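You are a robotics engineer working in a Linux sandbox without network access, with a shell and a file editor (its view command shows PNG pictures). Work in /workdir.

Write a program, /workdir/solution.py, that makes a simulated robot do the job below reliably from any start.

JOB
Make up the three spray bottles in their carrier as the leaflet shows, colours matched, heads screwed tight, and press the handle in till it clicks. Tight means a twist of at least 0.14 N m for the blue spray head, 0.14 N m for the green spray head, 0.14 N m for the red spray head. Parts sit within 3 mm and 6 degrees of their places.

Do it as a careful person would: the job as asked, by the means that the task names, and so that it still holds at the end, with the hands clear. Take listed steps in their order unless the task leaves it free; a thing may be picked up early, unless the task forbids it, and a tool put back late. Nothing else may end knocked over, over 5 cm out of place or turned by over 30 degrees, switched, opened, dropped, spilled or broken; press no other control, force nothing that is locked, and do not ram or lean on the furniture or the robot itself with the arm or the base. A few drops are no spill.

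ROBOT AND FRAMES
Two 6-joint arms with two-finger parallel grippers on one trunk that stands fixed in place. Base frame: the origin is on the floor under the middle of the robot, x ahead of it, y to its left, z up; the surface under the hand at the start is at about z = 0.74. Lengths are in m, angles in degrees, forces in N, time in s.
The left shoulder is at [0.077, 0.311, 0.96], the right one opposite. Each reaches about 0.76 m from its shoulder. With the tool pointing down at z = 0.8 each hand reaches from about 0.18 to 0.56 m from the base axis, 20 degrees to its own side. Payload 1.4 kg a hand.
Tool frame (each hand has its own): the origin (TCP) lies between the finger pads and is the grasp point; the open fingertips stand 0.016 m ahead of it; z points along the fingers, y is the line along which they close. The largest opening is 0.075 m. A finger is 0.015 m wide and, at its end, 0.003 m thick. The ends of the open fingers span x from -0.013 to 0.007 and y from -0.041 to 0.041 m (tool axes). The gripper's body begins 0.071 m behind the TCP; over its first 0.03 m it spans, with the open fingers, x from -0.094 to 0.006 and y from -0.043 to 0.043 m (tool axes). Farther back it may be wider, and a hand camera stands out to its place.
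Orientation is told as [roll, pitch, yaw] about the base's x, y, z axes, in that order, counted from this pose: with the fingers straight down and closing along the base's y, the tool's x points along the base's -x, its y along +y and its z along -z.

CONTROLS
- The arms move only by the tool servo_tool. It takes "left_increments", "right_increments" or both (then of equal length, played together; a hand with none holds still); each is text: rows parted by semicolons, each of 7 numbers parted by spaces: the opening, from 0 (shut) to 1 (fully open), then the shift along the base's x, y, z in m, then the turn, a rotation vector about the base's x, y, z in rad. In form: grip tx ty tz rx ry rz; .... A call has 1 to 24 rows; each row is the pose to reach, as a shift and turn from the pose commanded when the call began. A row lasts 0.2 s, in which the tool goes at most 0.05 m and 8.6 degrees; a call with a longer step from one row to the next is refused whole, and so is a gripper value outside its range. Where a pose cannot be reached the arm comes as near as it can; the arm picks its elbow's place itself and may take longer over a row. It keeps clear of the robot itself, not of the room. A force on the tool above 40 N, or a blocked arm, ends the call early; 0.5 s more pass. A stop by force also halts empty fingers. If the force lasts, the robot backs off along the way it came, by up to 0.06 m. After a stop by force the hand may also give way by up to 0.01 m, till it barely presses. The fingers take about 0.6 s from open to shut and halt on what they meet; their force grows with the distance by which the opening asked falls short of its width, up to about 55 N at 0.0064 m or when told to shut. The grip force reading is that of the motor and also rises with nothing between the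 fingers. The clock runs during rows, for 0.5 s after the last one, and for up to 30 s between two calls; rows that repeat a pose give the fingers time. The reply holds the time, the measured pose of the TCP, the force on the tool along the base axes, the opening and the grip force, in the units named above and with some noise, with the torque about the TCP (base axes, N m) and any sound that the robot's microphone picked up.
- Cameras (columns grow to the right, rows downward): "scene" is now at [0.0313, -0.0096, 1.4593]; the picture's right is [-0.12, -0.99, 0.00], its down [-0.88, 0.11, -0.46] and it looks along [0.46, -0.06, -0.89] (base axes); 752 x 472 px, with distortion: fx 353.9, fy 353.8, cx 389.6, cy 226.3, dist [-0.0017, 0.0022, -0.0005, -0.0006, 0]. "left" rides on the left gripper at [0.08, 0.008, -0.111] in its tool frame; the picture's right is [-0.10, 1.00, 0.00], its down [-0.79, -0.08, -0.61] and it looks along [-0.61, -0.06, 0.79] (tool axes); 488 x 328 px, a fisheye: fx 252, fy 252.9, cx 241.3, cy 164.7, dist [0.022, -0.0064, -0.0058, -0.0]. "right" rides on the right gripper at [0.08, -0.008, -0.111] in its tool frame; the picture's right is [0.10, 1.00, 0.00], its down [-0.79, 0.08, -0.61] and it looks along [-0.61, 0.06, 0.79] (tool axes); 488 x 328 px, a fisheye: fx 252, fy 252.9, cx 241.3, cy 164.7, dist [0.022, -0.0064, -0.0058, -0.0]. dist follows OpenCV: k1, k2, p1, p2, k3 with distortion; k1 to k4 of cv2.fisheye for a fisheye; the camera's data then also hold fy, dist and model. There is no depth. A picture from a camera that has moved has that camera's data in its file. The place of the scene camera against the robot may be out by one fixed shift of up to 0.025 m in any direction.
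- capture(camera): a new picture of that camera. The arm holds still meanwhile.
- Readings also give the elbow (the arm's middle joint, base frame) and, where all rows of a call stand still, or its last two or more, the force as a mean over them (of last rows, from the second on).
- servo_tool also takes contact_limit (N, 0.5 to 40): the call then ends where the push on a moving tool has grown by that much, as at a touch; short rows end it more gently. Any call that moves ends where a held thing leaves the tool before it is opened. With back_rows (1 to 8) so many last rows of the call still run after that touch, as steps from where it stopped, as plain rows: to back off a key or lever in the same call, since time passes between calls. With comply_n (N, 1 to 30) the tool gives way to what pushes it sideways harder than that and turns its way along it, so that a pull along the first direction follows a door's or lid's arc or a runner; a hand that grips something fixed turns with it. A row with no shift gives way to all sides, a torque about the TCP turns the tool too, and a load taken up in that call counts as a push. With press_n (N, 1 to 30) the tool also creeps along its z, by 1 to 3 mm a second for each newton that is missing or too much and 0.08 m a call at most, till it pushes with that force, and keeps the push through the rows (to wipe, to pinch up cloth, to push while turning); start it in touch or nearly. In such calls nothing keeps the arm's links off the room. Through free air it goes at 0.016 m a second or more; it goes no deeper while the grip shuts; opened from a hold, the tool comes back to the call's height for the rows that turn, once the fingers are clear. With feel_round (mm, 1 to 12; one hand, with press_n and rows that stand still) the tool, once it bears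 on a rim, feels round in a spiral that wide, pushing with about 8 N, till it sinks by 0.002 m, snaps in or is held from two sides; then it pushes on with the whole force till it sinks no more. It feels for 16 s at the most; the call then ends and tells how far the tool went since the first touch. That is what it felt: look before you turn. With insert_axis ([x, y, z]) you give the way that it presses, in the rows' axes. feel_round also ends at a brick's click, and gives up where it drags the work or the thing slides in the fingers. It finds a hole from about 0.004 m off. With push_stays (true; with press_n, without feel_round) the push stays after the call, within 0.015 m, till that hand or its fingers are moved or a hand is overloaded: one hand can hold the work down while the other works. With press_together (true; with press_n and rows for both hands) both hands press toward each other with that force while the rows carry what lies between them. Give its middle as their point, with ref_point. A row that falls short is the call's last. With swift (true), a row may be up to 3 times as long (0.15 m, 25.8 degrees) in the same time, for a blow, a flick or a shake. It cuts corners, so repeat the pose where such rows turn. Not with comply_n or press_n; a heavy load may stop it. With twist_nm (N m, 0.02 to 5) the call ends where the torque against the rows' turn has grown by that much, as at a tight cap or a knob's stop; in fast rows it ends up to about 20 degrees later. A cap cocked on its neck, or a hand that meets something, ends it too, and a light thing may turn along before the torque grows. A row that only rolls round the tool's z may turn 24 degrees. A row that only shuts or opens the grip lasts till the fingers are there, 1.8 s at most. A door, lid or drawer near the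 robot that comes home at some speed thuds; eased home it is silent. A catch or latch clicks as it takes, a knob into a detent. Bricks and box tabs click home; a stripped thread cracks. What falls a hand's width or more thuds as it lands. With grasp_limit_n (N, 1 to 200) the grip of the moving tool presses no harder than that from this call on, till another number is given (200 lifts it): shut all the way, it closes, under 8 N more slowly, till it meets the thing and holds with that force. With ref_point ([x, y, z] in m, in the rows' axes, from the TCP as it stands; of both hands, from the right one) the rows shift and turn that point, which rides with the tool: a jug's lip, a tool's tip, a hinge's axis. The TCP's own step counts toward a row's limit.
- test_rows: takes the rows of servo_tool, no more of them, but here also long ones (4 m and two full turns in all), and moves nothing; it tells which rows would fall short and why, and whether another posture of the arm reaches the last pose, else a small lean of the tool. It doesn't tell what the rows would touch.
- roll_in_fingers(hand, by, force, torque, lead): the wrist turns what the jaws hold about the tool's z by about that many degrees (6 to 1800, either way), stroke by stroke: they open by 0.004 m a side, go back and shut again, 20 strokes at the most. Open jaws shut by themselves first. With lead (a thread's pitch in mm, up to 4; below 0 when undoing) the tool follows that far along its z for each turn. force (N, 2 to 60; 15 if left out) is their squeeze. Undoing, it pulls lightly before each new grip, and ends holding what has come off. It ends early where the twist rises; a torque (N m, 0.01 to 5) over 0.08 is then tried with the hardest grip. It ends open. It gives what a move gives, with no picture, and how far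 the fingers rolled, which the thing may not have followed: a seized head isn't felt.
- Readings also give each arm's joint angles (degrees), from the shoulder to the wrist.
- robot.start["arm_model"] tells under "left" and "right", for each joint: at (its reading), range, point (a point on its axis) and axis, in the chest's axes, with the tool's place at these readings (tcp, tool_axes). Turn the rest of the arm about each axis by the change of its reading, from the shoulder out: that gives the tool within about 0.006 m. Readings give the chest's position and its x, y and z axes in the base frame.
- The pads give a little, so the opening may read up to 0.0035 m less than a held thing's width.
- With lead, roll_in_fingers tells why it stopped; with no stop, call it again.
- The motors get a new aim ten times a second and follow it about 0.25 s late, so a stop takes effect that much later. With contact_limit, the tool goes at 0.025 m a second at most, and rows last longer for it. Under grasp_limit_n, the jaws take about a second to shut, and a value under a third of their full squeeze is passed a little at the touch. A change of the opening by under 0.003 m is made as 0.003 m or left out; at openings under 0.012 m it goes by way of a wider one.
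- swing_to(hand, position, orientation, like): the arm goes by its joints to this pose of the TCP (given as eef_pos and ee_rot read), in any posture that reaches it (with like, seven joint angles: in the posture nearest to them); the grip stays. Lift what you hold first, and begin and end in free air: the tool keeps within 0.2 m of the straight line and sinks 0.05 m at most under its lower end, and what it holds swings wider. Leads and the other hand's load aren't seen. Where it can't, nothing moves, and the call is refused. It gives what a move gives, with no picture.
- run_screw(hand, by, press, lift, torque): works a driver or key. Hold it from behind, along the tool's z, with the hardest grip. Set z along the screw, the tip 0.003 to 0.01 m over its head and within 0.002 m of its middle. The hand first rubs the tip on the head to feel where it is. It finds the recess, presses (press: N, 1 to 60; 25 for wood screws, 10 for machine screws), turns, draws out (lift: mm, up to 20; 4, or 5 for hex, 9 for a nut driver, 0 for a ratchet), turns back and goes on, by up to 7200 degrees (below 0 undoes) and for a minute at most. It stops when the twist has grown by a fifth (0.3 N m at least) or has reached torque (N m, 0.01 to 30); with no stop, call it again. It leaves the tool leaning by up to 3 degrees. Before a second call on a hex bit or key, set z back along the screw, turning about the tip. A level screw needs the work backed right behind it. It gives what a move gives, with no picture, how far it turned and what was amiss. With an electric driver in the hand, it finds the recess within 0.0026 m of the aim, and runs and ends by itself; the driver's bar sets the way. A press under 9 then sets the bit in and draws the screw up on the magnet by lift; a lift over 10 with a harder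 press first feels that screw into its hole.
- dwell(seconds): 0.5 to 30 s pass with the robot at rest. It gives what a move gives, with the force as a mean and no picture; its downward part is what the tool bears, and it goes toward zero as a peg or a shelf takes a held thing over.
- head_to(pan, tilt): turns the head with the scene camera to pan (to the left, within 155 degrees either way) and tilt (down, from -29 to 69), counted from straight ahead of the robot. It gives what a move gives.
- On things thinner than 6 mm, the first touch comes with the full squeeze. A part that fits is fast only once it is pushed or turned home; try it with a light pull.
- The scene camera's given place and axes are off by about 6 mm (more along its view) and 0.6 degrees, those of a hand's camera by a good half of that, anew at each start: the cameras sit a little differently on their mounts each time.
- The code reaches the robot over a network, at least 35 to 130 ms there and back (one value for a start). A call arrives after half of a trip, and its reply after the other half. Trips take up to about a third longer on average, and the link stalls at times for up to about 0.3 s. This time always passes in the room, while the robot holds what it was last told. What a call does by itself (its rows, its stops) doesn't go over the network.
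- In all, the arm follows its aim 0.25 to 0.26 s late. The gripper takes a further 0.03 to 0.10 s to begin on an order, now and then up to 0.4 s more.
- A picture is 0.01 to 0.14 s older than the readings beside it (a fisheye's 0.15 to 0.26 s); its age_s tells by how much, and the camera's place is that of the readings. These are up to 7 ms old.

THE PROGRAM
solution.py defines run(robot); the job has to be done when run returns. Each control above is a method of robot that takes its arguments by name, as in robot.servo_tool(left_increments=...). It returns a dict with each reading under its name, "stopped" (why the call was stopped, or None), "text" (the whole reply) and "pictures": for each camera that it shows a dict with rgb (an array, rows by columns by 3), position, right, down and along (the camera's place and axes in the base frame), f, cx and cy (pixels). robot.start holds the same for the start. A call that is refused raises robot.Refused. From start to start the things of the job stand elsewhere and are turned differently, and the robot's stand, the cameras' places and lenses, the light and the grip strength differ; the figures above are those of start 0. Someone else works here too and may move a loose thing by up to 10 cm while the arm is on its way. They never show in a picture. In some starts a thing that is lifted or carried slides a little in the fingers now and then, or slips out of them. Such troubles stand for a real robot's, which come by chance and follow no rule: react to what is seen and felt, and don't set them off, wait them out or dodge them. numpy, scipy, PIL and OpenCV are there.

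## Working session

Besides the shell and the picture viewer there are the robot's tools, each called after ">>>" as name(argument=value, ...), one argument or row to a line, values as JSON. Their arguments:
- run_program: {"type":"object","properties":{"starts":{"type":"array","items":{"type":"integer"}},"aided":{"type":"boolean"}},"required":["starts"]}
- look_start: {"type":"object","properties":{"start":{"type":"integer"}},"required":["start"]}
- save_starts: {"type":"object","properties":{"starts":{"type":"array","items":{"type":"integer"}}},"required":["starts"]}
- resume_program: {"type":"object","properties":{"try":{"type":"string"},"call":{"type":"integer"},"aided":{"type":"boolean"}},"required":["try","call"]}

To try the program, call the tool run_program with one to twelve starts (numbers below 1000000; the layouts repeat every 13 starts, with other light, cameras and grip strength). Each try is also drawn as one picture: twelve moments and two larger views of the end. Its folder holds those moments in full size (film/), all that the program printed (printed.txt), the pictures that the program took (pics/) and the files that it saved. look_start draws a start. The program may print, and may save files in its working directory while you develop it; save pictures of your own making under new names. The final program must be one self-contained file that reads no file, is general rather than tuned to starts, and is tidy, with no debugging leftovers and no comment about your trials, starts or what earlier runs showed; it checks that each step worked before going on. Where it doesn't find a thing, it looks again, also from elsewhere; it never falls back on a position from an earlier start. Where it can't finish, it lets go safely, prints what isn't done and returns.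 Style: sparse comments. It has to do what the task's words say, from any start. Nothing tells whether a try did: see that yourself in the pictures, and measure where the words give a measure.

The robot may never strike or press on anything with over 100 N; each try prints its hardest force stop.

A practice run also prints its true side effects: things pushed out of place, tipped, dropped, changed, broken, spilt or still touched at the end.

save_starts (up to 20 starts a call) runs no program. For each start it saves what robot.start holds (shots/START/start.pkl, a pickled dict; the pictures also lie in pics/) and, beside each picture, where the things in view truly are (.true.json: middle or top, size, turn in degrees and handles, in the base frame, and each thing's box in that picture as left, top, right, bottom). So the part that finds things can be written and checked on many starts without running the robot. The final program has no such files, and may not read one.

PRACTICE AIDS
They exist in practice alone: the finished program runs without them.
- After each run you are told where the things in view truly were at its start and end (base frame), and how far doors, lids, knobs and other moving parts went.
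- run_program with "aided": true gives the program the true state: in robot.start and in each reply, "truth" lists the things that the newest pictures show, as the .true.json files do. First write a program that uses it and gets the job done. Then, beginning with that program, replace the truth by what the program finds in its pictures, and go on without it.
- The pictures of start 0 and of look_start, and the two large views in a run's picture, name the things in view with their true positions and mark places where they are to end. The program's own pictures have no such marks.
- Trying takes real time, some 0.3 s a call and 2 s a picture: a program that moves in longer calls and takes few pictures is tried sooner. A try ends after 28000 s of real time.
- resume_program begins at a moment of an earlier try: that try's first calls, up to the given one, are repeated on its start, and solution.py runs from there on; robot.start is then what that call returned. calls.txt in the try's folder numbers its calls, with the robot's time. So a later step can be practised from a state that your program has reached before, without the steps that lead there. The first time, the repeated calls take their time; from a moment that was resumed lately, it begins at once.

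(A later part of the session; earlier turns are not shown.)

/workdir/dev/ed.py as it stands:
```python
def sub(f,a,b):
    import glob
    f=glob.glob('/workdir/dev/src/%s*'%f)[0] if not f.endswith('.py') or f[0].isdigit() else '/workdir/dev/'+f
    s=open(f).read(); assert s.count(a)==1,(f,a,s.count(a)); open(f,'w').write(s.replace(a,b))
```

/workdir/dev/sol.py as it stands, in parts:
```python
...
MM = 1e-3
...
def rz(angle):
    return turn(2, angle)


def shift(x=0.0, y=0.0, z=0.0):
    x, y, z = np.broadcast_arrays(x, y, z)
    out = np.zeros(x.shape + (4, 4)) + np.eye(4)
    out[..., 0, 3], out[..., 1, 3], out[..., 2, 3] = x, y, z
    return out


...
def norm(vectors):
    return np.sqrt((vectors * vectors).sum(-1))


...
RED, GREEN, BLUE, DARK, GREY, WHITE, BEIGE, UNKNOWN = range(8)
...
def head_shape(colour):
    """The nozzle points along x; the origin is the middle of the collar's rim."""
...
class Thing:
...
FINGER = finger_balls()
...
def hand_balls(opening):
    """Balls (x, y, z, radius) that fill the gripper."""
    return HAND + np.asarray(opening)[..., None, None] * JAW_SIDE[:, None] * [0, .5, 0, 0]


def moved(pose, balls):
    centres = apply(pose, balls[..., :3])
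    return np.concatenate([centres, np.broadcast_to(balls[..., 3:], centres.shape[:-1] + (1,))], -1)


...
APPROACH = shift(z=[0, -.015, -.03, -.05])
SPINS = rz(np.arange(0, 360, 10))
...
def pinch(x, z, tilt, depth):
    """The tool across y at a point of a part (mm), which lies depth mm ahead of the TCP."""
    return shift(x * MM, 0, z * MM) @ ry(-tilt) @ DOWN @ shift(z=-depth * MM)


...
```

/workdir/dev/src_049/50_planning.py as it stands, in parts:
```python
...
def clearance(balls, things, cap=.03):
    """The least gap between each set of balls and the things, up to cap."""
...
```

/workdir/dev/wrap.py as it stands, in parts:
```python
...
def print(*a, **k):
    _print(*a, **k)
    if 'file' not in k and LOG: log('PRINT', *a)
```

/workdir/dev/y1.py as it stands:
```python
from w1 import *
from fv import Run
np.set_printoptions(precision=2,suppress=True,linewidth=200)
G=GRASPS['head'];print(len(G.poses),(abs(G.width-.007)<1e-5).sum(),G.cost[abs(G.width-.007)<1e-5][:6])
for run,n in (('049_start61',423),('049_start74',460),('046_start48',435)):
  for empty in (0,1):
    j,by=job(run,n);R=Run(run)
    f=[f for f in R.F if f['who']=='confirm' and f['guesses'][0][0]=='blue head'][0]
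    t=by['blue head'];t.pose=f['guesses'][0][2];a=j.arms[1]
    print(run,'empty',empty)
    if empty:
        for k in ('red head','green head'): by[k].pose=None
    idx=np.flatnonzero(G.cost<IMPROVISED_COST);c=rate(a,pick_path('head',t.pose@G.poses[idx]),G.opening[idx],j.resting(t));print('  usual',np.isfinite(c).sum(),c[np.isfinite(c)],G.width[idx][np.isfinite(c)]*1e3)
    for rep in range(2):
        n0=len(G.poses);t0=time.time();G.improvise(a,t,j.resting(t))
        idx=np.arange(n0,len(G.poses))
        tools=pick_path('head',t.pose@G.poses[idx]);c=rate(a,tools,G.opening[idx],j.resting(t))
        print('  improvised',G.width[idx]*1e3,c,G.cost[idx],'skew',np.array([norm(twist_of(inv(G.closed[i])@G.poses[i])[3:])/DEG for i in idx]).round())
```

```bash
cd /workdir/dev; cat src/20_shapes.py; sed -n 1,80p src/50_planning.py
```

```text
# ---------------------------------------------------------------- shapes of the things, in mm

RED, GREEN, BLUE, DARK, GREY, WHITE, BEIGE, UNKNOWN = range(8)
COLOURS = {RED: 'red', GREEN: 'green', BLUE: 'blue'}


def lathe(*profile, at=(0, 0), sides=24):
    """Corners of a round piece from (radius, height) pairs."""
    angle = np.arange(sides) * 2 * math.pi / sides
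    ring = np.c_[np.cos(angle), np.sin(angle)] / (1 - (math.pi / sides) ** 2 / 6)
    return np.vstack([np.c_[ring * radius + at, np.full(sides, z)] for radius, z in profile])


def slab(*profile):
    """Corners of a piece that is symmetric in y from (x, z, width) triples."""
    return np.array([(x, side * width / 2, z) for x, z, width in profile for side in (-1, 1)])


def loft(*sections):
    """Corners of a piece along x from (x, bottom, top, width, corner radius) sections."""
    angles = np.array([11, 45, 79]) * DEG
    return np.array([(x, side * (width / 2 - radius + radius * math.cos(a)), z + up * radius * (math.sin(a) - 1))
                     for x, bottom, top, width, radius in sections
                     for side, (z, up), a in product((-1, 1), ((bottom, -1), (top, 1)), angles)])


def box(xs, ys, zs):
    return grid(xs, ys, zs).T


class Shape:
    """A union of shaded convex pieces: its planes serve collisions and rays, its edges serve vision."""

    def __init__(self, *pieces, step=3.0, bore=None):
        planes, edges, self.starts, self.bore = [], [], [], bore
        for shade, corners in pieces:
            corners = np.asarray(corners, float) * MM
            hull = ConvexHull(corners)
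            bounds = np.r_[np.c_[np.eye(3), -corners.max(0)], np.c_[-np.eye(3), corners.min(0)]]
            self.starts.append(sum(map(len, planes)))
            planes.append(np.unique(np.r_[hull.equations, bounds].round(6) + 0.0, axis=0))
            normals = hull.equations[:, :3]
            for face, k in product(range(len(normals)), range(3)):
                other = hull.neighbors[face, k]
                a, b = corners[np.delete(hull.simplices[face], k)]
                if other > face and normals[face] @ normals[other] < 1 - 1e-7:
                    count = max(1, round(norm(b - a) / MM / step))
                    rest = np.r_[(b - a) / count, normals[face], normals[other], shade]
                    edges += [np.r_[a + (b - a) * (i + .5) / count, rest] for i in range(count)]
        self.planes = np.vstack(planes).astype(np.float32)
        self.shades = np.array([shade for shade, _ in pieces])
        self.points, self.along, self.face_a, self.face_b, shades = np.hsplit(np.array(edges), [3, 6, 9, 12])
        self.edge_shades = shades[:, 0].astype(int)
        vertices = np.vstack([corners for _, corners in pieces]) * MM
        self.corners = box(*zip(vertices.min(0), vertices.max(0)))
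        self.centre = self.corners.mean(0)
        self.radius = norm(vertices - self.centre).max()
        self.skin = self.points[np.unique(np.floor(self.points / .009), axis=0, return_index=True)[1]]

    def distance(self, points):
        """A lower bound of the signed distance."""
        heights = self.planes[:, :3] @ points.T.astype(np.float32) + self.planes[:, 3:]
        distance = np.maximum.reduceat(heights, self.starts).min(0)
        return np.maximum(distance, -self.bore.distance(points)) if self.bore else distance

    def cast(self, eye, rays):
        """For each ray, the multiple of it at which it meets the shape, and the shade there."""
        slope = self.planes[:, :3] @ rays.T.astype(np.float32)
        slope[slope == 0] = 1e-12
        cross = -(self.planes[:, :3] @ eye.astype(np.float32) + self.planes[:, 3])[:, None] / slope
        enter = np.maximum.reduceat(np.where(slope < 0, cross, -np.inf), self.starts)
        leave = np.minimum.reduceat(np.where(slope > 0, cross, np.inf), self.starts)
        enter[(enter > leave) | (leave < 0)] = np.inf
        return enter.min(0), self.shades[enter.argmin(0)]


def tube_pieces(z=0):
    return [(WHITE, lathe((3, z), (3, z + 112), sides=12)),
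            (DARK, lathe((4.8, z + 112), (8.6, z + 117), (9.3, z + 122))),
            (DARK, lathe((12, z + 122), (12, z + 124.4))), (DARK, lathe((6.2, z + 124.4), (6.2, z + 137)))]


def bottle_shape(colour, with_tube=False):
    top = tube_pieces(11)[2:] if with_tube else [(GREY, lathe((10, 132.7), (10, 132.75)))]
    return Shape((WHITE, lathe((25.4, 0), (25.9, 13.4))), (colour, lathe((26, 13.4), (26, 89.2))),
                 (WHITE, lathe((25.9, 89.2), (25.9, 93.5), (21.6, 104.8))),
                 (WHITE, lathe((13, 104.8), (13, 132.7))), *top)


def ring_shape(colour):
    outer, inner = (lathe((radius, 0), (radius, 11)).reshape(2, 24, 3) for radius in (19.9, 14.7))
    sectors = (np.hstack([outer[:, [i - 2, i - 1, i]], inner[:, [i - 2, i]]]).reshape(-1, 3) for i in range(0, 24, 2))
    return Shape(*((colour, corners) for corners in sectors))


def head_shape(colour):
    """The nozzle points along x; the origin is the middle of the collar's rim."""
    waist = (12, 32.4)
    return Shape((colour, lathe((17.2, 0), (17.2, 16.6), waist)),
                 (colour, np.r_[lathe(waist), slab((-20.9, 47.1, 18.6), (20.6, 47.4, 15.9), (-5, 47, 24.8))]),
                 (colour, loft((-30.8, 52, 65.7, 18.4, 4.1), (-19.6, 45.3, 66.8, 23.5, 4.7), (-3.4, 41.5, 67, 24.6, 9),
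                               (40.7, 47.4, 66.4, 17.7, 5.5))),
                 (WHITE, loft((40.7, 47.6, 65.1, 16.8, 3.5), (51.4, 47.6, 65.1, 16.8, 3.5))),
                 (WHITE, slab((20.9, 47, 11.5), (33.4, 47, 11.5), (28.8, 22, 11.5), (35.9, 22, 11.5))),
                 (WHITE, slab((28.8, 22, 11.5), (35.9, 22, 11.5), (40.3, 2, 11.5), (43.3, 4, 11.5))),
                 bore=Shape((colour, lathe((13.7, -30), (13.7, 16), sides=12))))


OTHER_FACE = shift(z=.011) @ rx(180)
TUBE = Shape(*tube_pieces())
HANDLE = Shape((DARK, lathe((7.1, 0), (7.1, 205))),
               (DARK, lathe((9.3, -41.5), (10.8, -39.5), (10.8, 39.5), (9.3, 41.5))[:, ::-1] + [0, 0, 210]))
WELLS = {colour: rz(angle) @ shift(.058, 0, .005) for colour, angle in ((RED, -30), (GREEN, -150), (BLUE, 90))}
CARRIER = Shape((GREY, lathe((97, 0), (97, 38), (95, 39.9), sides=48)), (DARK, lathe((7.2, 39.9), (7.2, 40))),
                *((colour, lathe((34.6, 39.9), (34.6, 40), at=well[:2, 3] / MM, sides=48))
                  for colour, well in WELLS.items()))

# The bench's frame lies on the middle of its board; x points to the leaflet.
BOARD_TOP = .749
FIXTURES = {
    'board': [(BEIGE, box((-260, 260), (-390, 390), (-9, 0)))],
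    'tube stand': [(WHITE, box((-25, 25), (165, 340), (0, 45)))],
    'handle stand': [(WHITE, box((-49, 41), (-265, -175), (0, 30)))],
    'rack': [(WHITE, box((-185, -115), (-365, -145), (0, 8)))]
    + [(WHITE, lathe((10.5, 8), (10.5, 20), at=(-150, y), sides=12)) for y in (-330, -255, -180)],
    'leaflet': [(UNKNOWN, slab((68, 0, 420), (165, 266, 420), (175, 266, 420), (200, 0, 420)) + [0, 30, 0])]}
FEEDER = Shape((DARK, box((-39, 69), (-60, 60), (-9, 66))), (WHITE, box((-66, 25), (-38, 38), (66, 67))), step=6)
BENCH = Shape(*(piece for pieces in FIXTURES.values() for piece in pieces), step=6)
SURROUNDINGS = {
    'table': box((-1000, 1000), (-1500, 1500), (-200, -9)),
    'wall': box((350, 900), (-1500, 1500), (-9, 900)),
    'cloth': lathe((80, -9), (80, -3), (50, 30), at=(30, -520), sides=8),
    'left clutter': box((-250, 200), (620, 1500), (-9, 60)),
    'right clutter': box((-250, 200), (-1500, -620), (-9, 60)),
    'left leaflet': slab((60, 0, 800), (160, 300, 800), (300, 300, 800), (300, 0, 800)) + [0, 1080, 0],
    'right leaflet': slab((60, 0, 800), (160, 300, 800), (300, 300, 800), (300, 0, 800)) - [0, 1080, 0]}
FLOORS = ('board', 'table')
TUBE_PLACES = [shift(0, y, .005) for y in (.19, .25, .31)]
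HANDLE_PLACE = shift(-.005, -.22, .005) @ rz(90)
FEEDER_PLACE = shift(.04, .5)
TRUNK = Shape((UNKNOWN, lathe((50, 700), (50, 1380), sides=8)),
              (UNKNOWN, box((-200, 175), (-400, 400), (700, 903))), step=500)


class Thing:
    def __init__(self, name, kind, shape, colour=None, pose=None):
        self.name, self.kind, self.shape, self.colour, self.pose = name, kind, shape, colour, pose
        self.seat, self.riders = None, []
        self.rested, self.lost = [], []  # the poses from which it was taken, and those at which it was lost
        self.refuted = np.zeros((0, 3))  # places at which a close look did not bear it out
        self.drags, self.turned, self.stalls, self.tight = 0, 0, 0, False

    @property
    def centre(self):
        return apply(self.pose, self.shape.centre)[0]

    @property
    def load(self):
        """All that rides on it."""
        return [thing for rider in self.riders for thing in (rider, *rider.load)]

    def lose(self):
        while self.riders:
            self.riders[0].lose()
        if self.seat:
            self.seat.riders.remove(self)
        self.lost.append(self.pose)
        self.pose = self.seat = None

    def move(self, pose):
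        for rider in self.riders:
            rider.move(pose @ inv(self.pose) @ rider.pose)
        self.pose = pose


# ---------------------------------------------------------------- clearance and routes

def clearance(balls, things, cap=.03):
    """The least gap between each set of balls and the things, up to cap."""
    flat = balls.reshape(-1, 4)
    x, y, z, radius = np.ascontiguousarray(flat.T)
    gap, reach = np.full(len(flat), cap), radius + cap
    for thing in things:
        corners = apply(thing.pose, thing.shape.corners)
        low, high = corners.min(0), corners.max(0)
        near = np.flatnonzero((z - reach < high[2]) & (y + reach > low[1]) & (y - reach < high[1])
                              & (x + reach > low[0]) & (x - reach < high[0]))
        for part in np.split(near, range(8000, len(near), 8000)) if len(near) else ():
            distance = thing.shape.distance(apply(inv(thing.pose), flat[part, :3]))
            gap[part] = np.minimum(gap[part], distance - radius[part])
    return gap.reshape(balls.shape[:-1]).min(-1)


def separation(balls, others):
    """The least gap between each set of balls and one other set."""
    flat = balls.reshape((-1,) + balls.shape[-2:])
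    gaps = [(cdist(one[:, :3], others[:, :3]) - one[:, 3:] - others[:, 3]).min() for one in flat]
    return np.array(gaps).reshape(balls.shape[:-2])


def split_floors(things):
    return [t for t in things if t.name in FLOORS], [t for t in things if t.name not in FLOORS]


def as_balls(points):
    return np.concatenate([points, np.full_like(points[..., :1], MM)], -1)


def skin_balls(thing):
    return as_balls(thing.shape.skin)


def travel(a, b):
    return norm((a - b) * [1.3, 1, 1, .7, .7, .5])


def find_route(arm, goal, gap_at, margin):
    """Joint waypoints from where the arm is to goal; gap_at rates joint values."""
    ends = np.array([arm.q, goal])
    end_tools, end_gaps = arm.tool(ends), gap_at(ends)

    def free(path):
        tools = arm.tool(path)[:, None]
        away = norm(tools[..., :3, 3] - end_tools[:, :3, 3]) + .05 * norm(tools[..., :3, 0] - end_tools[:, :3, 0])
        return gap_at(path) >= np.minimum(margin, (np.minimum(end_gaps - .0015, end_gaps * .7) + .15 * away).min(1))

    def passable(a, b):
        length = travel(a, b)
        first = np.arange(.35, min(5, length), .35) / length
        shares = np.r_[first, np.linspace(0, 1, 3 + int(length / 1.3))[1:-1], 1 - first]
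        return free(a + shares[:, None] * (b - a)).all()

    if passable(*ends):
        return ends
    tools, shares = arm.tool(np.linspace(*ends, 5)), RANDOM.random((300, 1))
    lifted = [arm.solve(shift(z=up) @ tools @ shift(z=-back)) for up, back in product((0, .04, .09, .15), (0, .04, .1))]
    scattered = ends[0] + shares * (goal - ends[0]) + RANDOM.normal(size=(300, 6)) * [15, 20, 20, 25, 20, 25]
    beside = ends[np.arange(60) % 2] + RANDOM.normal(size=(60, 6)) * [4, 6, 6, 10, 8, 8]
    aloft = arm.tool(ends[0] + np.clip(shares + .25 * RANDOM.normal(size=(300, 6)), 0, 1) * (goal - ends[0]))
    aloft[:, :3, 3] = np.c_[1 - shares, shares] @ end_tools[:, :3, 3]
    aloft[:, :3, 3] += RANDOM.uniform([-.05, -.05, 0], [.05, .05, .2], (300, 3))
    drawn_back = np.linspace(*ends, 3) * [1, 0, 0, 0, 1, 1] + PARK * [0, 1, 1, 1, 0, 0]
    nodes = ends
    for group in (np.vstack(lifted[1:]), drawn_back, beside, scattered, arm.solve(aloft)):
        group = group[arm.freedom(group) > 1]
        nodes = np.vstack([nodes, group[free(group)][:50]]) if len(group) else nodes
    lengths = (travel(nodes[:, None], nodes) + 10) ** 1.3
    lengths[0, 1] = lengths[1, 0] = np.inf
    checked = set()
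    for _ in range(400):
        previous = dijkstra(lengths, indices=1, return_predecessors=True)[1]
        if previous[0] < 0:
            break
```

```bash
cd /workdir/dev; cat src/80_handling.py; cat w1.py; cat mk.sh build.sh
```

```text
# ---------------------------------------------------------------- taking and placing

GRIP_FORCES = {'bottle': 25, 'ring': 18, 'tube': 20, 'head': 40, 'handle': 45}
# For each kind: its seated height in the frame of what takes it; over that, the heights at which it hovers, may
# first touch and is let go; the step by which it feels for the way in; and how far it may be left to drop.
SEATS = {'bottle': (0, .052, .035, .0005, .0015, .005), 'ring': (.105, .04, .028, .007, .0015, .005),
         'tube': (.011, .135, .122, .0015, .003, .012), 'head': (.123, .037, .0125, -.001, .0015, .005),
         'handle': (.011, .045, .029, .004, .0008, .005)}
NECK = box((-.011, .011), (-.011, .011), (.095, .12))
PECKS = [(0, 0), *((radius * math.cos(a * DEG), radius * math.sin(a * DEG))
                   for radius, angles in ((1, (0, 120, 240, 60, 180, 300)), (1.8, (30, 150, 270, 90, 210, 330)))
                   for a in angles)]


def seat_pose(thing, seat):
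    return seat.pose @ (WELLS[thing.colour] if thing.kind == 'bottle' else shift(z=SEATS[thing.kind][0]))


def turned_like(place, pose):
    """The pose at a place, with the turn about z and the side up that another pose has."""
    local = inv(place) @ pose
    return place @ rz(bearing(local[:3, 0])) @ (np.eye(4) if local[2, 2] > 0 else OTHER_FACE)


class Handling(Survey):
    """Takes parts, passes them on and sets them in their places."""

    def __init__(self, robot):
        super().__init__(robot)
        self.failed = []

    def grudges(self, thing, arm):
        """Extra cost of the grasps that are like those that have failed on a part where it is."""
        poses = GRASPS[thing.kind].poses
        return sum(2.0 * (norm(poses[:, :3, 2] - grip[:3, 2]) < .3) for was, place, by, grip in self.failed
                   if was is thing and by is arm and (self.holder(thing) or norm(place - thing.centre) < .015))

    def seat_guess(self, seat):
        if seat is self.carrier:
            return Guess(seat, seat.pose, spread((6, 6, 2), (.3, .3, 3)))
        well, sigma = turned_like(seat_pose(seat, self.carrier), seat.pose), spread((4, 4, 2), (1.5, 1.5, .5))
        return Guess(seat, well @ pose_of(np.clip(twist_of(inv(well) @ seat.pose), -sigma, sigma)), sigma)

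    def measure_hold(self, arm, views, seat=None):
        """Finds how a part sits in the fingers, and with it where its seat is."""
        def fitted(pose, radius, seats):
            guesses = [Guess(arm.held, pose, spread((3, .6, 3), (3, 7, 3)), arm.pose), *map(self.seat_guess, seats)]
            return fit(guesses, views, self.known(), radius, (7, 5, 4, 3, 2, 2, 2))

        seats = [seat] if seat else []
        best = fitted(arm.held.pose, .006, seats)
        for pitch in (-18, 18, -40, 40):
            if best[0].score < .65:
                rival = fitted(arm.pose @ ry(pitch) @ arm.hold, .015, [])
                rival = fitted(rival[0].pose, .006, seats) if seat else rival
                best = rival if rival[0].score > best[0].score + .03 else best
        for guess in best:
            if not guess.borne_out or guess.thing is seat and abs(guess.pose - guess.start)[2, 3] > .007:
                raise Trouble(f'the {guess.thing.name} is not seen where it should be')
        for guess in best:
            self.note(guess)

    def confirm(self, arm, thing, views):
        """Looks once more at a part that the hand is about to take."""
        sigma = spread((2.5, 2.5, 1.2), (.5, .5, 6)) if thing.seat else spread(2.5, 1.5)
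        view = self.snap(arm)
        outline = self.outline(thing, view)
        if outline.share > .3 and outline.match(.007)[0] < .3 * outline.trust:
            raise Trouble(f'the {thing.name} has moved')
        for earlier in views:
            earlier.noise = OTHER_VIEW_NOISE
        guess = fit([Guess(thing, thing.pose, sigma, shift(*thing.centre))], [view, *views], self.known(), .005)[0]
        self.note(guess)

    def close_in(self, arm, thing, index, views=(), force=None, upright=False):
        """Brings a hand round a part and shuts it."""
        grasps = GRASPS[thing.kind]

        def grip():
            return (turned_like(shift(*thing.pose[:3, 3]), thing.pose) if upright else thing.pose) @ grasps.poses[index]

        self.failed.append((thing, thing.centre, arm, grasps.poses[index]))
        self.go(arm, arm.solve(grip() @ APPROACH[-1]), grasps.opening[index])
        self.confirm(arm, thing, views)
        self.settle(arm, grip() @ APPROACH[-1], tolerance=.003)
        touched = self.slide(arm, grip(), contact_limit=9)
        held_up = norm((arm.pose - grip())[:3, 3]) > (.004 if touched else .008)
        if not held_up:
            if not touched:
                self.settle(arm, grip(), tolerance=.001)
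            self.set_jaws(arm, 0, force or GRIP_FORCES[thing.kind])
        if held_up or not -.005 < arm.opening - grasps.width[index] < .004:
            self.let_go(arm, grasps.opening[index])
            raise Trouble(f'the {arm.side} hand did not get hold of the {thing.name}')
        self.failed.pop()
        giver = self.holder(thing)
        if giver:
            giver.held = None
        arm.held, arm.grasp, arm.mishaps = thing, index, 0
        arm.hold = shift(y=-(inv(arm.pose) @ grip())[1, 3]) @ inv(arm.pose) @ grip() @ inv(grasps.closed[index])

    def let_go(self, arm, opening=None):
        opening, tool = opening or GRASPS[arm.held.kind].opening[arm.grasp], arm.pose
        arm.held = None
        self.set_jaws(arm, opening)
        self.withdraw(arm, tool)

    def pick(self, arm, thing, index, views):
        self.park(self.other(arm))
        self.close_in(arm, thing, index, views)
        thing.rested.append(thing.pose)
        stop = self.slide(arm, shift(z=LIFTS[thing.kind]) @ arm.pose, rest=4)
        if stop:
            raise Trouble(f'the {thing.name} could not be lifted: {stop}')
        self.measure_hold(arm, [self.snap(arm)])

    def drag(self, arm, thing, tool, pull, views):
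        grip, thing.drags = inv(thing.pose) @ tool, thing.drags + 1
        self.park(self.other(arm))
        self.set_jaws(arm, 0)
        self.go(arm, arm.solve(shift(z=.04) @ tool), 0)
        self.confirm(arm, thing, views)
        tool = thing.pose @ grip
        self.settle(arm, shift(z=.02) @ tool, tolerance=.001)
        self.slide(arm, tool, contact_limit=5)
        self.slide(arm, shift(*pull - [0, 0, .004]) @ tool, contact_limit=8)
        thing.pose = shift(*(arm.pose - tool)[:2, 3] * .8) @ thing.pose
        self.slide(arm, shift(z=.04) @ arm.pose)

    def observe(self, arm, points, count, skipped, avoid=()):
        """Views of a held part from its own hand and from the other one."""
        views = []
        for _ in range(count):
            views += filter(None, [self.look(self.other(arm), points, views, skipped, avoid)])
        for view in views:
            view.noise = OTHER_VIEW_NOISE
        return [self.snap(arm), *views]

    def hand_over(self, giver, tool, index):
        thing, taker, width = giver.held, self.other(giver), giver.opening
        self.park(taker)
        self.go(giver, giver.solve(tool))
        views = self.observe(giver, marks(thing), 1, [thing])
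        self.measure_hold(giver, views)
        grasps = GRASPS[thing.kind]
        taking = thing.pose @ grasps.poses[index] @ APPROACH
        if rate(taker, taking[None], grasps.opening[index], self.resting())[0] == np.inf:
            return
        self.close_in(taker, thing, index, views)
        self.let_go(giver, min(width + .014, FULL_OPENING))
        self.park(giver)
        self.measure_hold(taker, [self.snap(taker)])

    def put_down(self, arm, path):
        self.park(self.other(arm))
        self.go(arm, arm.solve(path[0] @ inv(arm.hold)))
        with suppress(Trouble):
            self.measure_hold(arm, [self.snap(arm)])
        self.slide(arm, shift(z=.008) @ path[-1] @ inv(arm.hold), contact_limit=10)
        self.slide(arm, shift(z=-.002) @ path[-1] @ inv(arm.hold), contact_limit=4)
        self.let_go(arm)

    def insert(self, arm, seat, path):
        """Lines a held part up over its seat and lowers it in."""
        thing, planned = arm.held, arm.hold
        _, hover, touch, last, pecking, slack = SEATS[thing.kind]

        def at(height, aside=(0, 0)):
            return turned_like(seat_pose(thing, seat) @ shift(*aside, height), path[-1])

        def height():
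            return (inv(at(0)) @ thing.pose)[2, 3] * np.sign(path[-1][2, 2])

        def bring(pose, tolerance):
            self.settle(arm, pose @ inv(arm.hold), pose[:3, 3], tolerance)

        def measure(*evidence):
            self.measure_hold(arm, *evidence)
            if norm(twist_of(inv(planned) @ arm.hold)[3:5]) > 15 * DEG:
                raise Trouble(f'the {thing.name} has turned in the fingers')

        self.park(self.other(arm))
        self.go(arm, arm.solve(path[0] @ inv(arm.hold)))
        bring(at(hover), .002)
        self.heard = ''
        tools = arm.solve(at(last) @ inv(arm.hold) @ APPROACH[[0, 2]])
        avoid = [arm.balls(q, arm.opening + .015) for q in tools if np.isfinite(q).all()]
        points = apply(at(0), box((-.008, .008), (-.008, .008), (touch + .003, hover + .006)))
        skipped = [thing]
        if seat.kind == 'bottle':
            points, skipped = np.vstack([points, apply(seat.pose, NECK)]), [thing, seat, *seat.riders]
        for _ in range(3):
            measure(self.observe(arm, points, 3 if arm.mishaps else 2, skipped, avoid), seat)
            miss = twist_of(inv(at(hover)) @ thing.pose)
            if norm(miss[:2]) < .006 and norm(miss[3:5]) < 4 * DEG:
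                break
            bring(at(hover), .001)
        for peck in PECKS[:13 if thing.kind == 'handle' or arm.mishaps else 4]:
            aside = np.array(peck) * pecking
            bring(at(touch + .004, aside), .0005)
            self.slide(arm, at(touch - .007, aside) @ inv(arm.hold), .15, contact_limit=6)
            if height() < touch - .0035:
                self.slide(arm, at(last) @ inv(arm.hold), .3, contact_limit=7)
                if height() < last + slack:
                    return
            self.slide(arm, at(touch + .006, aside) @ inv(arm.hold))
            if thing.kind == 'tube':
                measure([self.snap(arm)])
        bring(at(hover), .002)
        raise Trouble(f'the {thing.name} does not go in')

    def check_seated(self, thing, seat, views):
        """Whether a part that was let go sits in its place; if so it rides with its seat from now on."""
        place = turned_like(seat_pose(thing, seat), thing.pose)
        sigma = spread(4, (5, 5, 5 if thing.kind in ('head', 'handle') else .5))
        trials = [fit([Guess(thing, pose, sigma), self.seat_guess(seat)], views, self.known(), .004)
                  for pose in (place, thing.pose)]
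        guess, under = max(trials, key=lambda trial: trial[0].score)
        if not guess.borne_out:
            return False
        if under.borne_out:
            self.note(under)
        self.note(guess)
        miss = twist_of(inv(turned_like(seat_pose(thing, seat), thing.pose)) @ thing.pose)
        if norm(miss[:2]) > .005 or not -.009 < miss[2] < .004 or norm(miss[3:5]) > 7 * DEG:
            return False
        thing.seat = seat
        seat.riders.append(thing)
        return True
from st import *
def cks(run):
    f=open(f'/workdir/runs/{run}/ck.pkl','rb');C=[]
    while True:
        try: C.append(pickle.load(f))
        except Exception: return C
st0=pickle.load(open('/workdir/shots/0/start.pkl','rb'))
def job(run,n): 
    j=restore([c for c in cks(run) if c['n']<=n][-1],st0);return j,{t.name:t for t in j.things}
if __name__=='__main__':
  np.set_printoptions(precision=3,suppress=True,linewidth=200)
  for run,n in (('042_start48',712),('042_start48',750),('036_start9',762)):
    j,by=job(run,n);a=j.arms[1];t=by['blue head'];base=a.base+a.errors[6:9]
    print(run,n,'err',a.errors[:9],'centre',t.centre,'r',norm((t.centre-base)[:2]))
    for nm,p in dict(collar=(0,0,8),tail=(-28,0,58),nozzle=(50,0,56),trig=(41,0,4),waist=(0,0,35)).items():
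        w=apply(t.pose,np.array(p)*MM)[0];print('  ',nm,w,'r %.3f'%norm((w-base)[:2]))
  floors=split_floors(j.known())[0]
  for z in (.753,.76,.77,.78,.79):
    best=[]
    for r in np.arange(.68,.78,.002):
        yaw,tilt,roll=grid((-20,-10,0,10,20),range(30,91,3),range(-120,121,10))
        p=base*[1,1,0]+[r*math.cos(.05),r*math.sin(.05),z]
        T=shift(*p)@rz(3+yaw)@ry(-tilt)@DOWN@rz(roll)@shift(z=-.016)
        q=a.solve(T);ok=np.flatnonzero(a.freedom(q)>2.5)
        if len(ok): ok=ok[clearance(a.balls(q[ok],0),floors)>.001]
        if len(ok): best=(r,yaw[ok[0]],tilt[ok[0]],roll[ok[0]],q[ok[0]].round())
    print(z,best)
#!/bin/bash
cd /workdir && dev/build.sh && (cat dev/sol.py dev/wrap.py; echo "STOP = lambda job: ${1:-False}") > solution.py && python -c "import solution" && rm -rf __pycache__
#!/bin/bash
cd /workdir && cat dev/src/[0-9]*.py > dev/sol.py
```

```bash
cd /workdir/dev; cat > y7.py <<'EOF'
from w1 import *
np.set_printoptions(precision=2,suppress=True,linewidth=200)
part=[Thing('p','p',head_shape(RED),pose=np.eye(4))]
for z,dx in product((2.5,1.5,.5,0),(0,.001,.002,.003)):
    row=[]
    for tilt in (168,174,180,186,192):
        P=(rz(180)@shift(y=.0138)@pinch(0,z,tilt,11)@shift(dx))[None]
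        free=clearance(moved(P[:,None]@APPROACH,hand_balls(.021)),part).min(1)
        shut=clearance(moved(P,hand_balls(.007)),part)
        row.append('%d: %.1f/%.1f'%(tilt,free[0]*1e3,shut[0]*1e3))
    print(z,dx,row, 'tip z',(P[0]@[0,0,.016,1])[:3]*1e3)
print(FINGER*1e3)
EOF
OMP_NUM_THREADS=1 python y7.py; sed -n 80,161p src/50_planning.py
```

```text
2.5 0 ['168: -0.5/-1.1', '174: 0.1/0.1', '180: 1.3/0.1', '186: 2.4/0.1', '192: 3.4/0.1'] tip z [  1.04 -13.8    7.39]
2.5 0.001 ['168: 0.4/-0.9', '174: 0.9/0.2', '180: 1.4/0.2', '186: 2.3/0.2', '192: 3.2/-0.1'] tip z [  0.06 -13.8    7.6 ]
2.5 0.002 ['168: 1.4/-0.7', '174: 1.8/0.1', '180: 2.4/0.1', '186: 2.8/0.1', '192: 2.3/-0.5'] tip z [ -0.92 -13.8    7.81]
2.5 0.003 ['168: 2.3/-0.7', '174: 2.8/-0.6', '180: 2.4/-0.6', '186: 1.8/-0.6', '192: 1.4/-0.7'] tip z [ -1.89 -13.8    8.01]
1.5 0 ['168: -0.1/-0.1', '174: 1.1/0.1', '180: 2.3/0.1', '186: 3.4/0.1', '192: 4.1/0.1'] tip z [  1.04 -13.8    6.39]
1.5 0.001 ['168: 0.4/0.1', '174: 1.2/0.3', '180: 2.3/0.2', '186: 3.3/0.2', '192: 3.3/0.1'] tip z [  0.06 -13.8    6.6 ]
1.5 0.002 ['168: 1.4/-0.0', '174: 1.8/0.1', '180: 2.4/0.1', '186: 2.8/0.1', '192: 2.3/0.1'] tip z [ -0.92 -13.8    6.81]
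1.5 0.003 ['168: 2.3/-0.7', '174: 2.8/-0.6', '180: 2.4/-0.6', '186: 1.8/-0.6', '192: 1.4/-0.6'] tip z [ -1.89 -13.8    7.01]
0.5 0 ['168: 0.9/0.1', '174: 2.1/0.1', '180: 3.3/0.1', '186: 3.9/0.1', '192: 4.1/0.1'] tip z [  1.04 -13.8    5.39]
0.5 0.001 ['168: 1.1/0.3', '174: 2.2/0.3', '180: 3.3/0.2', '186: 3.8/0.2', '192: 3.3/0.1'] tip z [  0.06 -13.8    5.6 ]
0.5 0.002 ['168: 1.4/-0.0', '174: 2.3/0.1', '180: 3.3/0.1', '186: 2.8/0.1', '192: 2.3/0.1'] tip z [ -0.92 -13.8    5.81]
0.5 0.003 ['168: 2.3/-0.7', '174: 2.8/-0.6', '180: 2.8/-0.6', '186: 2.3/-0.6', '192: 1.4/-0.6'] tip z [ -1.89 -13.8    6.01]
0 0 ['168: 1.4/0.1', '174: 2.6/0.1', '180: 3.8/0.1', '186: 3.9/0.1', '192: 4.1/0.1'] tip z [  1.04 -13.8    4.89]
0 0.001 ['168: 1.6/0.3', '174: 2.7/0.3', '180: 3.8/0.2', '186: 3.8/0.2', '192: 3.3/0.1'] tip z [  0.06 -13.8    5.1 ]
0 0.002 ['168: 1.8/-0.0', '174: 2.8/0.1', '180: 3.8/0.1', '186: 3.0/0.1', '192: 2.3/0.1'] tip z [ -0.92 -13.8    5.31]
0 0.003 ['168: 2.3/-0.7', '174: 2.9/-0.6', '180: 2.8/-0.6', '186: 2.7/-0.6', '192: 1.8/-0.6'] tip z [ -1.89 -13.8    5.51]
[[ -4.5    1.5   14.5    1.5 ]
 [  0.5    1.5   14.5    1.5 ]
 [  5.5    1.5   14.5    1.5 ]
 [ -7.7    1.8   10.     1.8 ]
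 [ -3.23   1.8   10.     1.8 ]
 [  1.23   1.8   10.     1.8 ]
 [  5.7    1.8   10.     1.8 ]
 [-10.8    2.2    5.     2.2 ]
 [ -5.27   2.2    5.     2.2 ]
 [  0.27   2.2    5.     2.2 ]
 [  5.8    2.2    5.     2.2 ]
 [-14.5    2.5    0.     2.5 ]
 [ -9.5    2.5    0.     2.5 ]
 [ -4.5    2.5    0.     2.5 ]
 [  0.5    2.5    0.     2.5 ]
 [  5.5    2.5    0.     2.5 ]
 [-19.75   3.25  -6.     3.25]
 [-13.62   3.25  -6.     3.25]
 [ -7.5    3.25  -6.     3.25]
 [ -1.38   3.25  -6.     3.25]
 [  4.75   3.25  -6.     3.25]
 [-24.5    4.5  -13.     4.5 ]
 [-17.25   4.5  -13.     4.5 ]
 [-10.     4.5  -13.     4.5 ]
 [ -2.75   4.5  -13.     4.5 ]
 [  4.5    4.5  -13.     4.5 ]
 [-31.25   5.75 -21.     5.75]
 [-22.62   5.75 -21.     5.75]
 [-14.     5.75 -21.     5.75]
 [ -5.38   5.75 -21.     5.75]
 [  3.25   5.75 -21.     5.75]
 [-39.     8.   -30.     8.  ]
 [-25.33   8.   -30.     8.  ]
 [-11.67   8.   -30.     8.  ]
 [  2.     8.   -30.     8.  ]
 [-49.    11.   -41.    11.  ]
 [-33.    11.   -41.    11.  ]
 [-17.    11.   -41.    11.  ]
 [ -1.    11.   -41.    11.  ]
 [-67.5   14.5  -53.    14.5 ]
 [-46.5   14.5  -53.    14.5 ]
 [-25.5   14.5  -53.    14.5 ]
 [ -4.5   14.5  -53.    14.5 ]
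 [-81.5   16.5  -64.    16.5 ]
 [-56.5   16.5  -64.    16.5 ]
 [-31.5   16.5  -64.    16.5 ]
 [ -6.5   16.5  -64.    16.5 ]]
            break
        chain = [0]
        while chain[-1] != 1:
            chain.append(previous[chain[-1]])
        for a, b in zip(chain, chain[1:]):
            if (a, b) not in checked and not passable(nodes[a], nodes[b]):
                lengths[a, b] = lengths[b, a] = np.inf
                break
            checked.add((a, b))
        else:
            for i in range(len(chain) - 2, 0, -1):
                if passable(nodes[chain[i - 1]], nodes[chain[i + 1]]):
                    del chain[i]
            return nodes[chain]
    return None


def rate(arm, tools, opening, things):
    """Cost of tool paths (path, waypoint, 4, 4); infinite where out of reach or in collision."""
    good, q = np.arange(len(tools)), np.zeros(tools.shape[:2] + (6,))
    freedom, gap = np.full(len(tools), 99.0), np.full(len(tools), .02)
    for step in range(tools.shape[1]):
        q[good, step] = arm.solve(tools[good, step])
        freedom[good] = np.minimum(freedom[good], arm.freedom(q[good, step]))
        good = good[freedom[good] > 2.5]
    good = good[(abs(np.diff(q[good], axis=1)) < 60).all((1, 2))]
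    opening = np.broadcast_to(opening, len(tools))
    floors, others = split_floors(things)
    for step in range(tools.shape[1]):
        for part in np.split(good, range(500, len(good), 500)) if len(good) else ():
            balls = arm.balls(q[part, step], opening[part])
            gap[part] = np.min([gap[part], clearance(balls, others, .02), 4 * clearance(balls, floors, .005)], 0)
        good = good[gap[good] > .001]
    cost = np.full(len(tools), np.inf)
    cost[good] = 4 * np.exp(-gap[good] / .004) + 1.5 * np.exp(-freedom[good] / 8)
    return cost


def viewpoints(arm, target, distances):
    """Joint values from which the hand's camera looks at a point, past the fingertips."""
    yaw, tilt, roll, distance = grid(range(-80, 81, 20), range(-15, 91, 15), range(-90, 91, 45), distances)
    aim = arm.mount[:3, 3] + distance[:, None] * [-math.sin(22 * DEG), 0, math.cos(22 * DEG)]
    q = arm.solve(shift(*target) @ rz(bearing(target - arm.base) + yaw) @ ry(-tilt) @ DOWN @ rz(roll) @ shift(*-aim.T))
    return q[arm.freedom(q) > 6]


def in_sight(point, eyes, scene, balls):
    rays = eyes - point
    offsets = balls[:, :3] - point
    along = np.clip(unit(rays) @ offsets.T, 0, norm(rays)[:, None])
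    past_robot = (norm(offsets) ** 2 - along ** 2 > balls[:, 3] ** 2).all(1)
    return past_robot & (first_hits(point, rays, scene)[0] > 1)


def told(ray):
    """The information that a view along a ray gives on a position."""
    way = unit(ray)
    return (np.eye(3) - way[..., None] * way[..., None, :]) / (norm(ray) ** 2)[..., None, None]


def telling_views(arm, q, carrier_pose, count):
    """Of these joint values, those whose views of the carrier say most about the arm's errors, in a short tour."""
    def seen(errors):
        camera = shift(*errors[6:9]) @ arm.tool(q + errors[:6]) @ arm.mount @ pose_of(errors[9:])
        return inv(camera) @ carrier_pose

    plain = seen(np.zeros(15))
    size = np.maximum(norm(plain[:, :3, 3]) / .25, 1)[:, None, None]
    jacobian = np.stack([twist_of(inv(plain) @ seen(step)) for step in np.diag(Arm.ERRORS) * .01], -1) * 100
    jacobian /= spread(.8, .25)[:, None] * size
    information, chosen = np.eye(15), []
    for _ in range(count):
        totals = information + np.swapaxes(jacobian, 1, 2) @ jacobian
        doubt = np.einsum('nij,ij->n', np.linalg.inv(totals), 1e-3 * np.diag([0] * 9 + [8e3] * 3 + [0] * 3)
                          + np.einsum('nki,nkj->ij', jacobian, jacobian) / len(q) / 20)
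        doubt[chosen] = np.inf
        chosen.append(np.argmin(doubt))
        information = totals[chosen[-1]]
    tour = [arm.q]
    while chosen:
        tour.append(q[chosen.pop(np.argmin(travel(q[chosen], tour[-1])))])
    return tour[1:]
```

```bash
cd /workdir/dev; cat > e_.py <<'EOF'
from ed import sub
sub('55', '''    for spin, tilt in product(SPINS, (168, 180, 192)):
        yield spin @ shift(y=.0138) @ pinch(0, 2.5, tilt, 11) @ shift(.001), 7, 7, 1.2 + abs(tilt - 180) / 50, False
''', '''    for spin, tilt in product(SPINS, (174, 184)):
        yield spin @ shift(y=.0138) @ pinch(0, .5, tilt, 11) @ shift(.0018), 7, 7, 1.8, False
''')
EOF
python e_.py; ./build.sh; OMP_NUM_THREADS=1 python y1.py
```

```text
1167 72 [2.42 2.21 2.42 2.22 2.42 2.18]
049_start61 empty 0
  usual 0 [] []
  improvised [] [] [] skew []
  improvised [] [] [] skew []
049_start61 empty 1
  usual 0 [] []
  improvised [7. 7. 7. 7.] [1.13 0.98 1.32 1.31] [ 9.82 10.78  9.7   9.79] skew [36. 57. 25. 28.]
  improvised [7. 7. 7. 7.] [0.83 0.74 0.83 0.93] [ 9.76  9.82 10.01 10.24] skew [33. 31. 41. 44.]
049_start74 empty 0
  usual 0 [] []
  improvised [] [] [] skew []
  improvised [] [] [] skew []
049_start74 empty 1
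  usual 0 [] []
  improvised [7. 7. 7. 7.] [1.11 1.34 1.23 1.28] [ 9.88 10.21  9.85 10.84] skew [38. 42. 37. 58.]
  improvised [7. 7. 7. 7.] [1.19 1.19 0.76 1.2 ] [ 9.58 10.46  9.99 10.53] skew [31. 55. 42. 50.]
046_start48 empty 0
  usual 0 [] []
  improvised [] [] [] skew []
  improvised [] [] [] skew []
046_start48 empty 1
  usual 0 [] []
  improvised [7. 7. 7. 7.] [1.06 1.05 1.07 1.36] [ 9.99 10.48 10.45  9.72] skew [35. 49. 50. 25.]
  improvised [7. 7. 7. 7.] [0.86 0.93 1.3  1.68] [10.49 10.    9.9   9.49] skew [47. 42. 33. 26.]
```

```bash
cd /workdir/dev; cat > e_.py <<'EOF'
from ed import sub
sub('55', '''norm((poses - closed)[:, :3, 1]) * 2
            order = np.argsort(cost * MM - room)''', '''norm((poses - closed)[:, :3, 1]) * 4
            order = np.argsort(cost + 4 * np.exp(-np.maximum(room, -.01) / .002))''')
EOF
python e_.py; ./build.sh; sed -i 's/for empty in (0,1)/for empty in (1,)/' y1.py; OMP_NUM_THREADS=1 python y1.py
```

```text
1167 72 [2.42 2.21 2.42 2.22 2.42 2.18]
049_start61 empty 1
  usual 0 [] []
  improvised [7. 7. 7. 7.] [1.93 1.08 2.43 1.2 ] [10.22 10.47 10.33 10.93] skew [23. 24. 23. 36.]
  improvised [7. 7. 5. 7.] [1.69 1.29 1.97 1.69] [10.05 10.22 10.22 10.61] skew [21. 21.  9. 27.]
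049_start74 empty 1
  usual 0 [] []
  improvised [7. 7. 7. 7.] [1.55 1.78 2.16 1.51] [10.52 10.31  9.99 10.75] skew [25. 24. 19. 28.]
  improvised [7. 7. 7. 7.] [1.5  1.39 1.25 1.38] [10.22 10.38 10.82 11.23] skew [21. 25. 30. 40.]
046_start48 empty 1
  usual 0 [] []
  improvised [7. 7. 7. 7.] [1.27 1.66 1.1  2.52] [10.6  10.19 10.79 10.36] skew [28. 21. 35. 24.]
  improvised [7. 7. 7. 7.] [1.8  1.03 1.07 1.44] [10.14 10.44 10.71 11.25] skew [22. 24. 27. 41.]
```

```bash
cd /workdir/runs; for d in 04[2-9]_start*; do if grep -q "drag" $d/log.txt 2>/dev/null; then echo $d; grep -n "===== .*drag" $d/log.txt | cut -c1-120; fi; done; cat /workdir/dev/wrap.py | head -120
```

```text
046_start48
049_start61
049_start69
049_start74


# ======== development wrapper ========
import os, pickle, time, json, traceback, glob, functools
np.set_printoptions(precision=1, suppress=True, linewidth=220)
cv2.setNumThreads(1)
class Tap:
    def __init__(s, robot):
        s.rb = robot; s.start = robot.start; s.Refused = robot.Refused; s.n = 0; s.truth = {}; s.f = open('calls.pkl', 'wb'); s.last = None; s.t = 0; s.state = robot.start
        pickle.dump(robot.start, s.f)
    def __getattr__(s, name):
        def call(**k):
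            s.n += 1
            r = getattr(s.rb, name)(**k)
            for t in r.get('truth') or []: s.truth[t['name'] + (str(t['centre']) if 'tube' in t['name'] else '')] = t
            s.last = r
            if 't' in r: s.t = r['t']; s.state = r
            small = {a: b for a, b in r.items() if a not in ('text', 'pictures')}
            small['pictures'] = {c: {a: (cv2.imencode('.png', b)[1] if a == 'rgb' else b) for a, b in p.items()} for c, p in r.get('pictures', {}).items()}
            pickle.dump((name, k, small), s.f); s.f.flush()
            odd = {a: b for a, b in r.items() if b and not a.startswith(('left_', 'right_', 'chest', 'head pan')) and a not in ('t', 'truth', 'pictures', 'text') and 'allow' not in a}
            if odd: log('!!', name, str(odd)[:300])
            return r
        return call
class Stop(BaseException): pass
STOP = lambda job: False
plain_run = run
TAP = None; JOB = None; LOG = None; DEPTH = [0]; CKS = [None, 0]; FITS = None
def log(*a): print('%4d %6.1f' % (TAP.n, TAP.t), ' ' * DEPTH[0], *a, file=LOG, flush=True)
def show(x):
    if isinstance(x, Arm): return x.side[0].upper()
    if isinstance(x, Thing): return x.name
    if isinstance(x, (list, tuple)): return '(' + ','.join(filter(None, map(show, x))) + ')' if len(x) < 6 else ''
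    if isinstance(x, (float, np.floating)): return '%.3g' % x
    if isinstance(x, (str, int, np.integer, bool, np.bool_)): return str(x)
    return ''
def mmdeg(t): return np.r_[t[:3] * 1e3, t[3:] / DEG]
def trace(cls, name, after=None):
    f = getattr(cls, name)
    def g(self, *a, **k):
        if after is None: log(name, *filter(None, map(show, a)))
        DEPTH[0] += 1
        try: r = f(self, *a, **k)
        finally: DEPTH[0] -= 1
        if after: log(name, after(self, a, k, r))
        return r
    setattr(cls, name, g)
def gdesc(thing, i):
    G = GRASPS[thing.kind]; p = G.poses[i]; return 'w%.0f t%.0f' % (G.width[i] * 1e3, math.degrees(math.acos(-p[2, 2])) * (1 if p[2, 0] <= 0 else -1))
def instrument():
    for n in 'refresh locate search pick drag hand_over put_down insert let_go press_handle haul set_down measure_carrier recover free_hands'.split(): trace(Job, n)
    trace(Job, 'close_in', lambda s, a, k, r: '%s %s open %.1f' % (show(a[:2]), gdesc(a[1], a[2]), a[0].opening * 1e3))
    trace(Job, 'slide', lambda s, a, k, r: '%s miss %s F %s %s' % (show(a[0]), mmdeg(np.r_[a[0].pose[:3, 3] - a[1][:3, 3], twist_of(a[0].pose @ inv(a[1]))[3:]]), a[0].force, 'CL' if 'contact_limit' in k else '') + (' part %s' % ((a[0].held.pose[:3, 3] - (a[1] @ a[0].hold)[:3, 3]) * 1e3) if a[0].held else ''))
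    trace(Job, 'check_seated', lambda s, a, k, r: '%s %s' % (r, None if a[0].pose is None else mmdeg(twist_of(inv(turned_like(seat_pose(a[0], a[1]), a[0].pose)) @ a[0].pose))))
    trace(Job, 'tow', lambda s, a, k, r: '%s F %s' % (show(a[0]), a[0].force))
    trace(Job, 'track_carrier', lambda s, a, k, r: str(s.carrier_moved))
    trace(Job, 'set_jaws', lambda s, a, k, r: '%s open %.1f' % (show(a), a[0].opening * 1e3))
    trace(Job, 'sight', lambda s, a, k, r: r and '%.2f/%d at %s lean %.0f' % (r.score, r.support, apply(r.pose, r.thing.shape.centre)[0] * 1e3, lean(r.pose)))
    trace(Job, 'withdraw', lambda s, a, k, r: '%s %s F %s' % (show(a[0]), mmdeg(twist_of(inv(a[1]) @ a[0].pose)), a[0].force))
    trace(Job, 'stroke', lambda s, a, k, r: '%s %s %s' % (show(a), r, k))
    trace(Job, 'inspect', lambda s, a, k, r: '%s off %.1f' % (mmdeg(twist_of(inv(WELLS[a[0].colour] @ shift(z=.117)) @ r))[:3], s.off_outward(a[0])) if a[0].kind == 'head' else mmdeg(twist_of(r)))
    trace(Job, 'look', lambda s, a, k, r: show(a[0]) + (' NONE' if r is None else ' %s' % ((r.pose[:3, 3] - a[1].mean(0)) * 100).round()))
    trace(Plan, 'pick', lambda s, a, k, r: show(r) + (' ' + gdesc(s.thing, r[2]) if r[0] < np.inf else '') + str(k))
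    def checkpoint(name):
        f = getattr(Job, name)
        def g(self, *a):
            pickle.dump(dict(save(self, name), trouble=True) if name == 'recover' else save(self, name), CKS[0]); CKS[0].flush(); log('=====', name, *map(show, a))
            if STOP(self): raise Stop()
            return f(self, *a)
        setattr(Job, name, g)
    for n in 'advance screw_on point_outward press_handle recover haul'.split(): checkpoint(n)
    snap = Job.snap
    def snapped(self, arm=None):
        v = snap(self, arm); v.call = TAP.n; v.balls = np.vstack([e.balls(e.q, e.opening) for e in self.arms]); return v
    Job.snap = snapped
    plain = globals()['fit']
    def fitted(guesses, views, things, *a, **k):
        r = plain(guesses, views, things, *a, **k)
        import sys; who = sys._getframe(1).f_code.co_name
        if who in ('<listcomp>', '<genexpr>'): who = sys._getframe(2).f_code.co_name.replace('best_of_these', 'sight')
        if not who.startswith(('detect', 'polish')):
            pickle.dump(dict(n=TAP.n, who=who, guesses=[(g.thing.name, g.start, g.pose, g.sigma, g.anchor, g.score) for g in guesses], args=(a, k), views=[(v.call, v.pose, v.noise, v.balls.astype(np.float32)) for v in views], things={t.name: t.pose for t in things}, tubed=[t.name for t in things if t.kind == 'bottle' and len(t.shape.shades) > 5]), FITS); FITS.flush()
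            log('fit', who, ' | '.join('%s %.2f/%d %s' % (g.thing.name, g.score, g.support, mmdeg(np.r_[(apply(g.pose, g.thing.shape.centre) - apply(g.start, g.thing.shape.centre))[0], twist_of(g.pose @ inv(g.start))[3:]])) for g in guesses))
        return r
    globals()['fit'] = fitted
BASE = {k: len(g.poses) for k, g in GRASPS.items()}
GA = 'poses closed width opening cost firm'.split()
def save(job, k):
    name = lambda t: t and t.name
    return dict(step=k, n=TAP.n, t=TAP.t, key=TAP.state['left_eef_pos'] + TAP.state['right_eef_pos'], bench=job.bench, scene=job.scene_error, heard=job.heard, failed=[(t.name, p, a.side, g) for t, p, a, g in job.failed],
                arms=[{**{a: getattr(arm, a) for a in 'errors given_mount command opening jaws hold grasp lag way play refused readings force torque'.split()}, 'held': name(arm.held)} for arm in job.arms],
                things={t.name: (t.pose, name(t.seat), [r.name for r in t.riders]) for t in job.things}, extra={t.name: (t.turned, t.stalls, t.tight) for t in job.things}, lost={t.name: (list(t.lost), t.refuted, list(t.rested)) for t in job.things}, added={k: [getattr(g, a)[BASE[k]:] for a in GA] for k, g in GRASPS.items()})
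def restore(ck, first):
    class R: start = first
    job = Job(R); by = {t.name: t for t in job.things}
    job.bench, job.scene_error, job.heard = ck['bench'], ck['scene'], ck['heard']
    for arm, d in zip(job.arms, ck['arms']): arm.__dict__.update(d); arm.held = by.get(d['held'])
    for k, vs in ck.get('added', {}).items():
        n0 = (GRASPS[k].cost < IMPROVISED_COST).sum()
        for a, v in zip('poses closed width opening cost firm'.split(), vs): setattr(GRASPS[k], a, np.concatenate([getattr(GRASPS[k], a)[:n0], v]))
    for n, p in ck.get('last', {}).items(): by[n].lost = [] if p is None else [shift(*p - by[n].shape.centre)]
    for n, p in ck.get('lost', {}).items(): by[n].lost, by[n].refuted, by[n].rested = p
    if 'feeder' in ck['things']: del ck['things']['feeder']; ck['extra'].pop('feeder'); job.feeder.pose = job.bench @ FEEDER_PLACE
    by['cloth'].pose = job.bench
    for n, (pose, seat, riders) in ck['things'].items():
        t = by[n]; t.pose, t.seat, t.riders = pose, by.get(seat), [by[r] for r in riders]
        if t.kind == 'tube' and seat: t.seat.shape = bottle_shape(t.seat.colour, True)
    job.failed = [(by[t], p, job.arms[a == 'right'], g) for t, p, a, g in ck.get('failed', [])]
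    for n, e in ck.get('extra', {}).items(): by[n].turned, by[n].stalls, by[n].tight = e
    return job
def halt(self):
    import sys
    if not isinstance(sys.exc_info()[1], Stop): FREE(self)
FREE = Job.free_hands; Job.free_hands = halt
def run(robot):
    global TAP, JOB, LOG, FITS
    TAP = Tap(robot); LOG = open('log.txt', 'w'); FITS = open('fits.pkl', 'wb'); instrument(); t0 = time.time(); first = 0
    res = robot.start.get('t', 1) != 0
    cks = CKS[0] = open('ck.pkl', 'wb')
    try:
```

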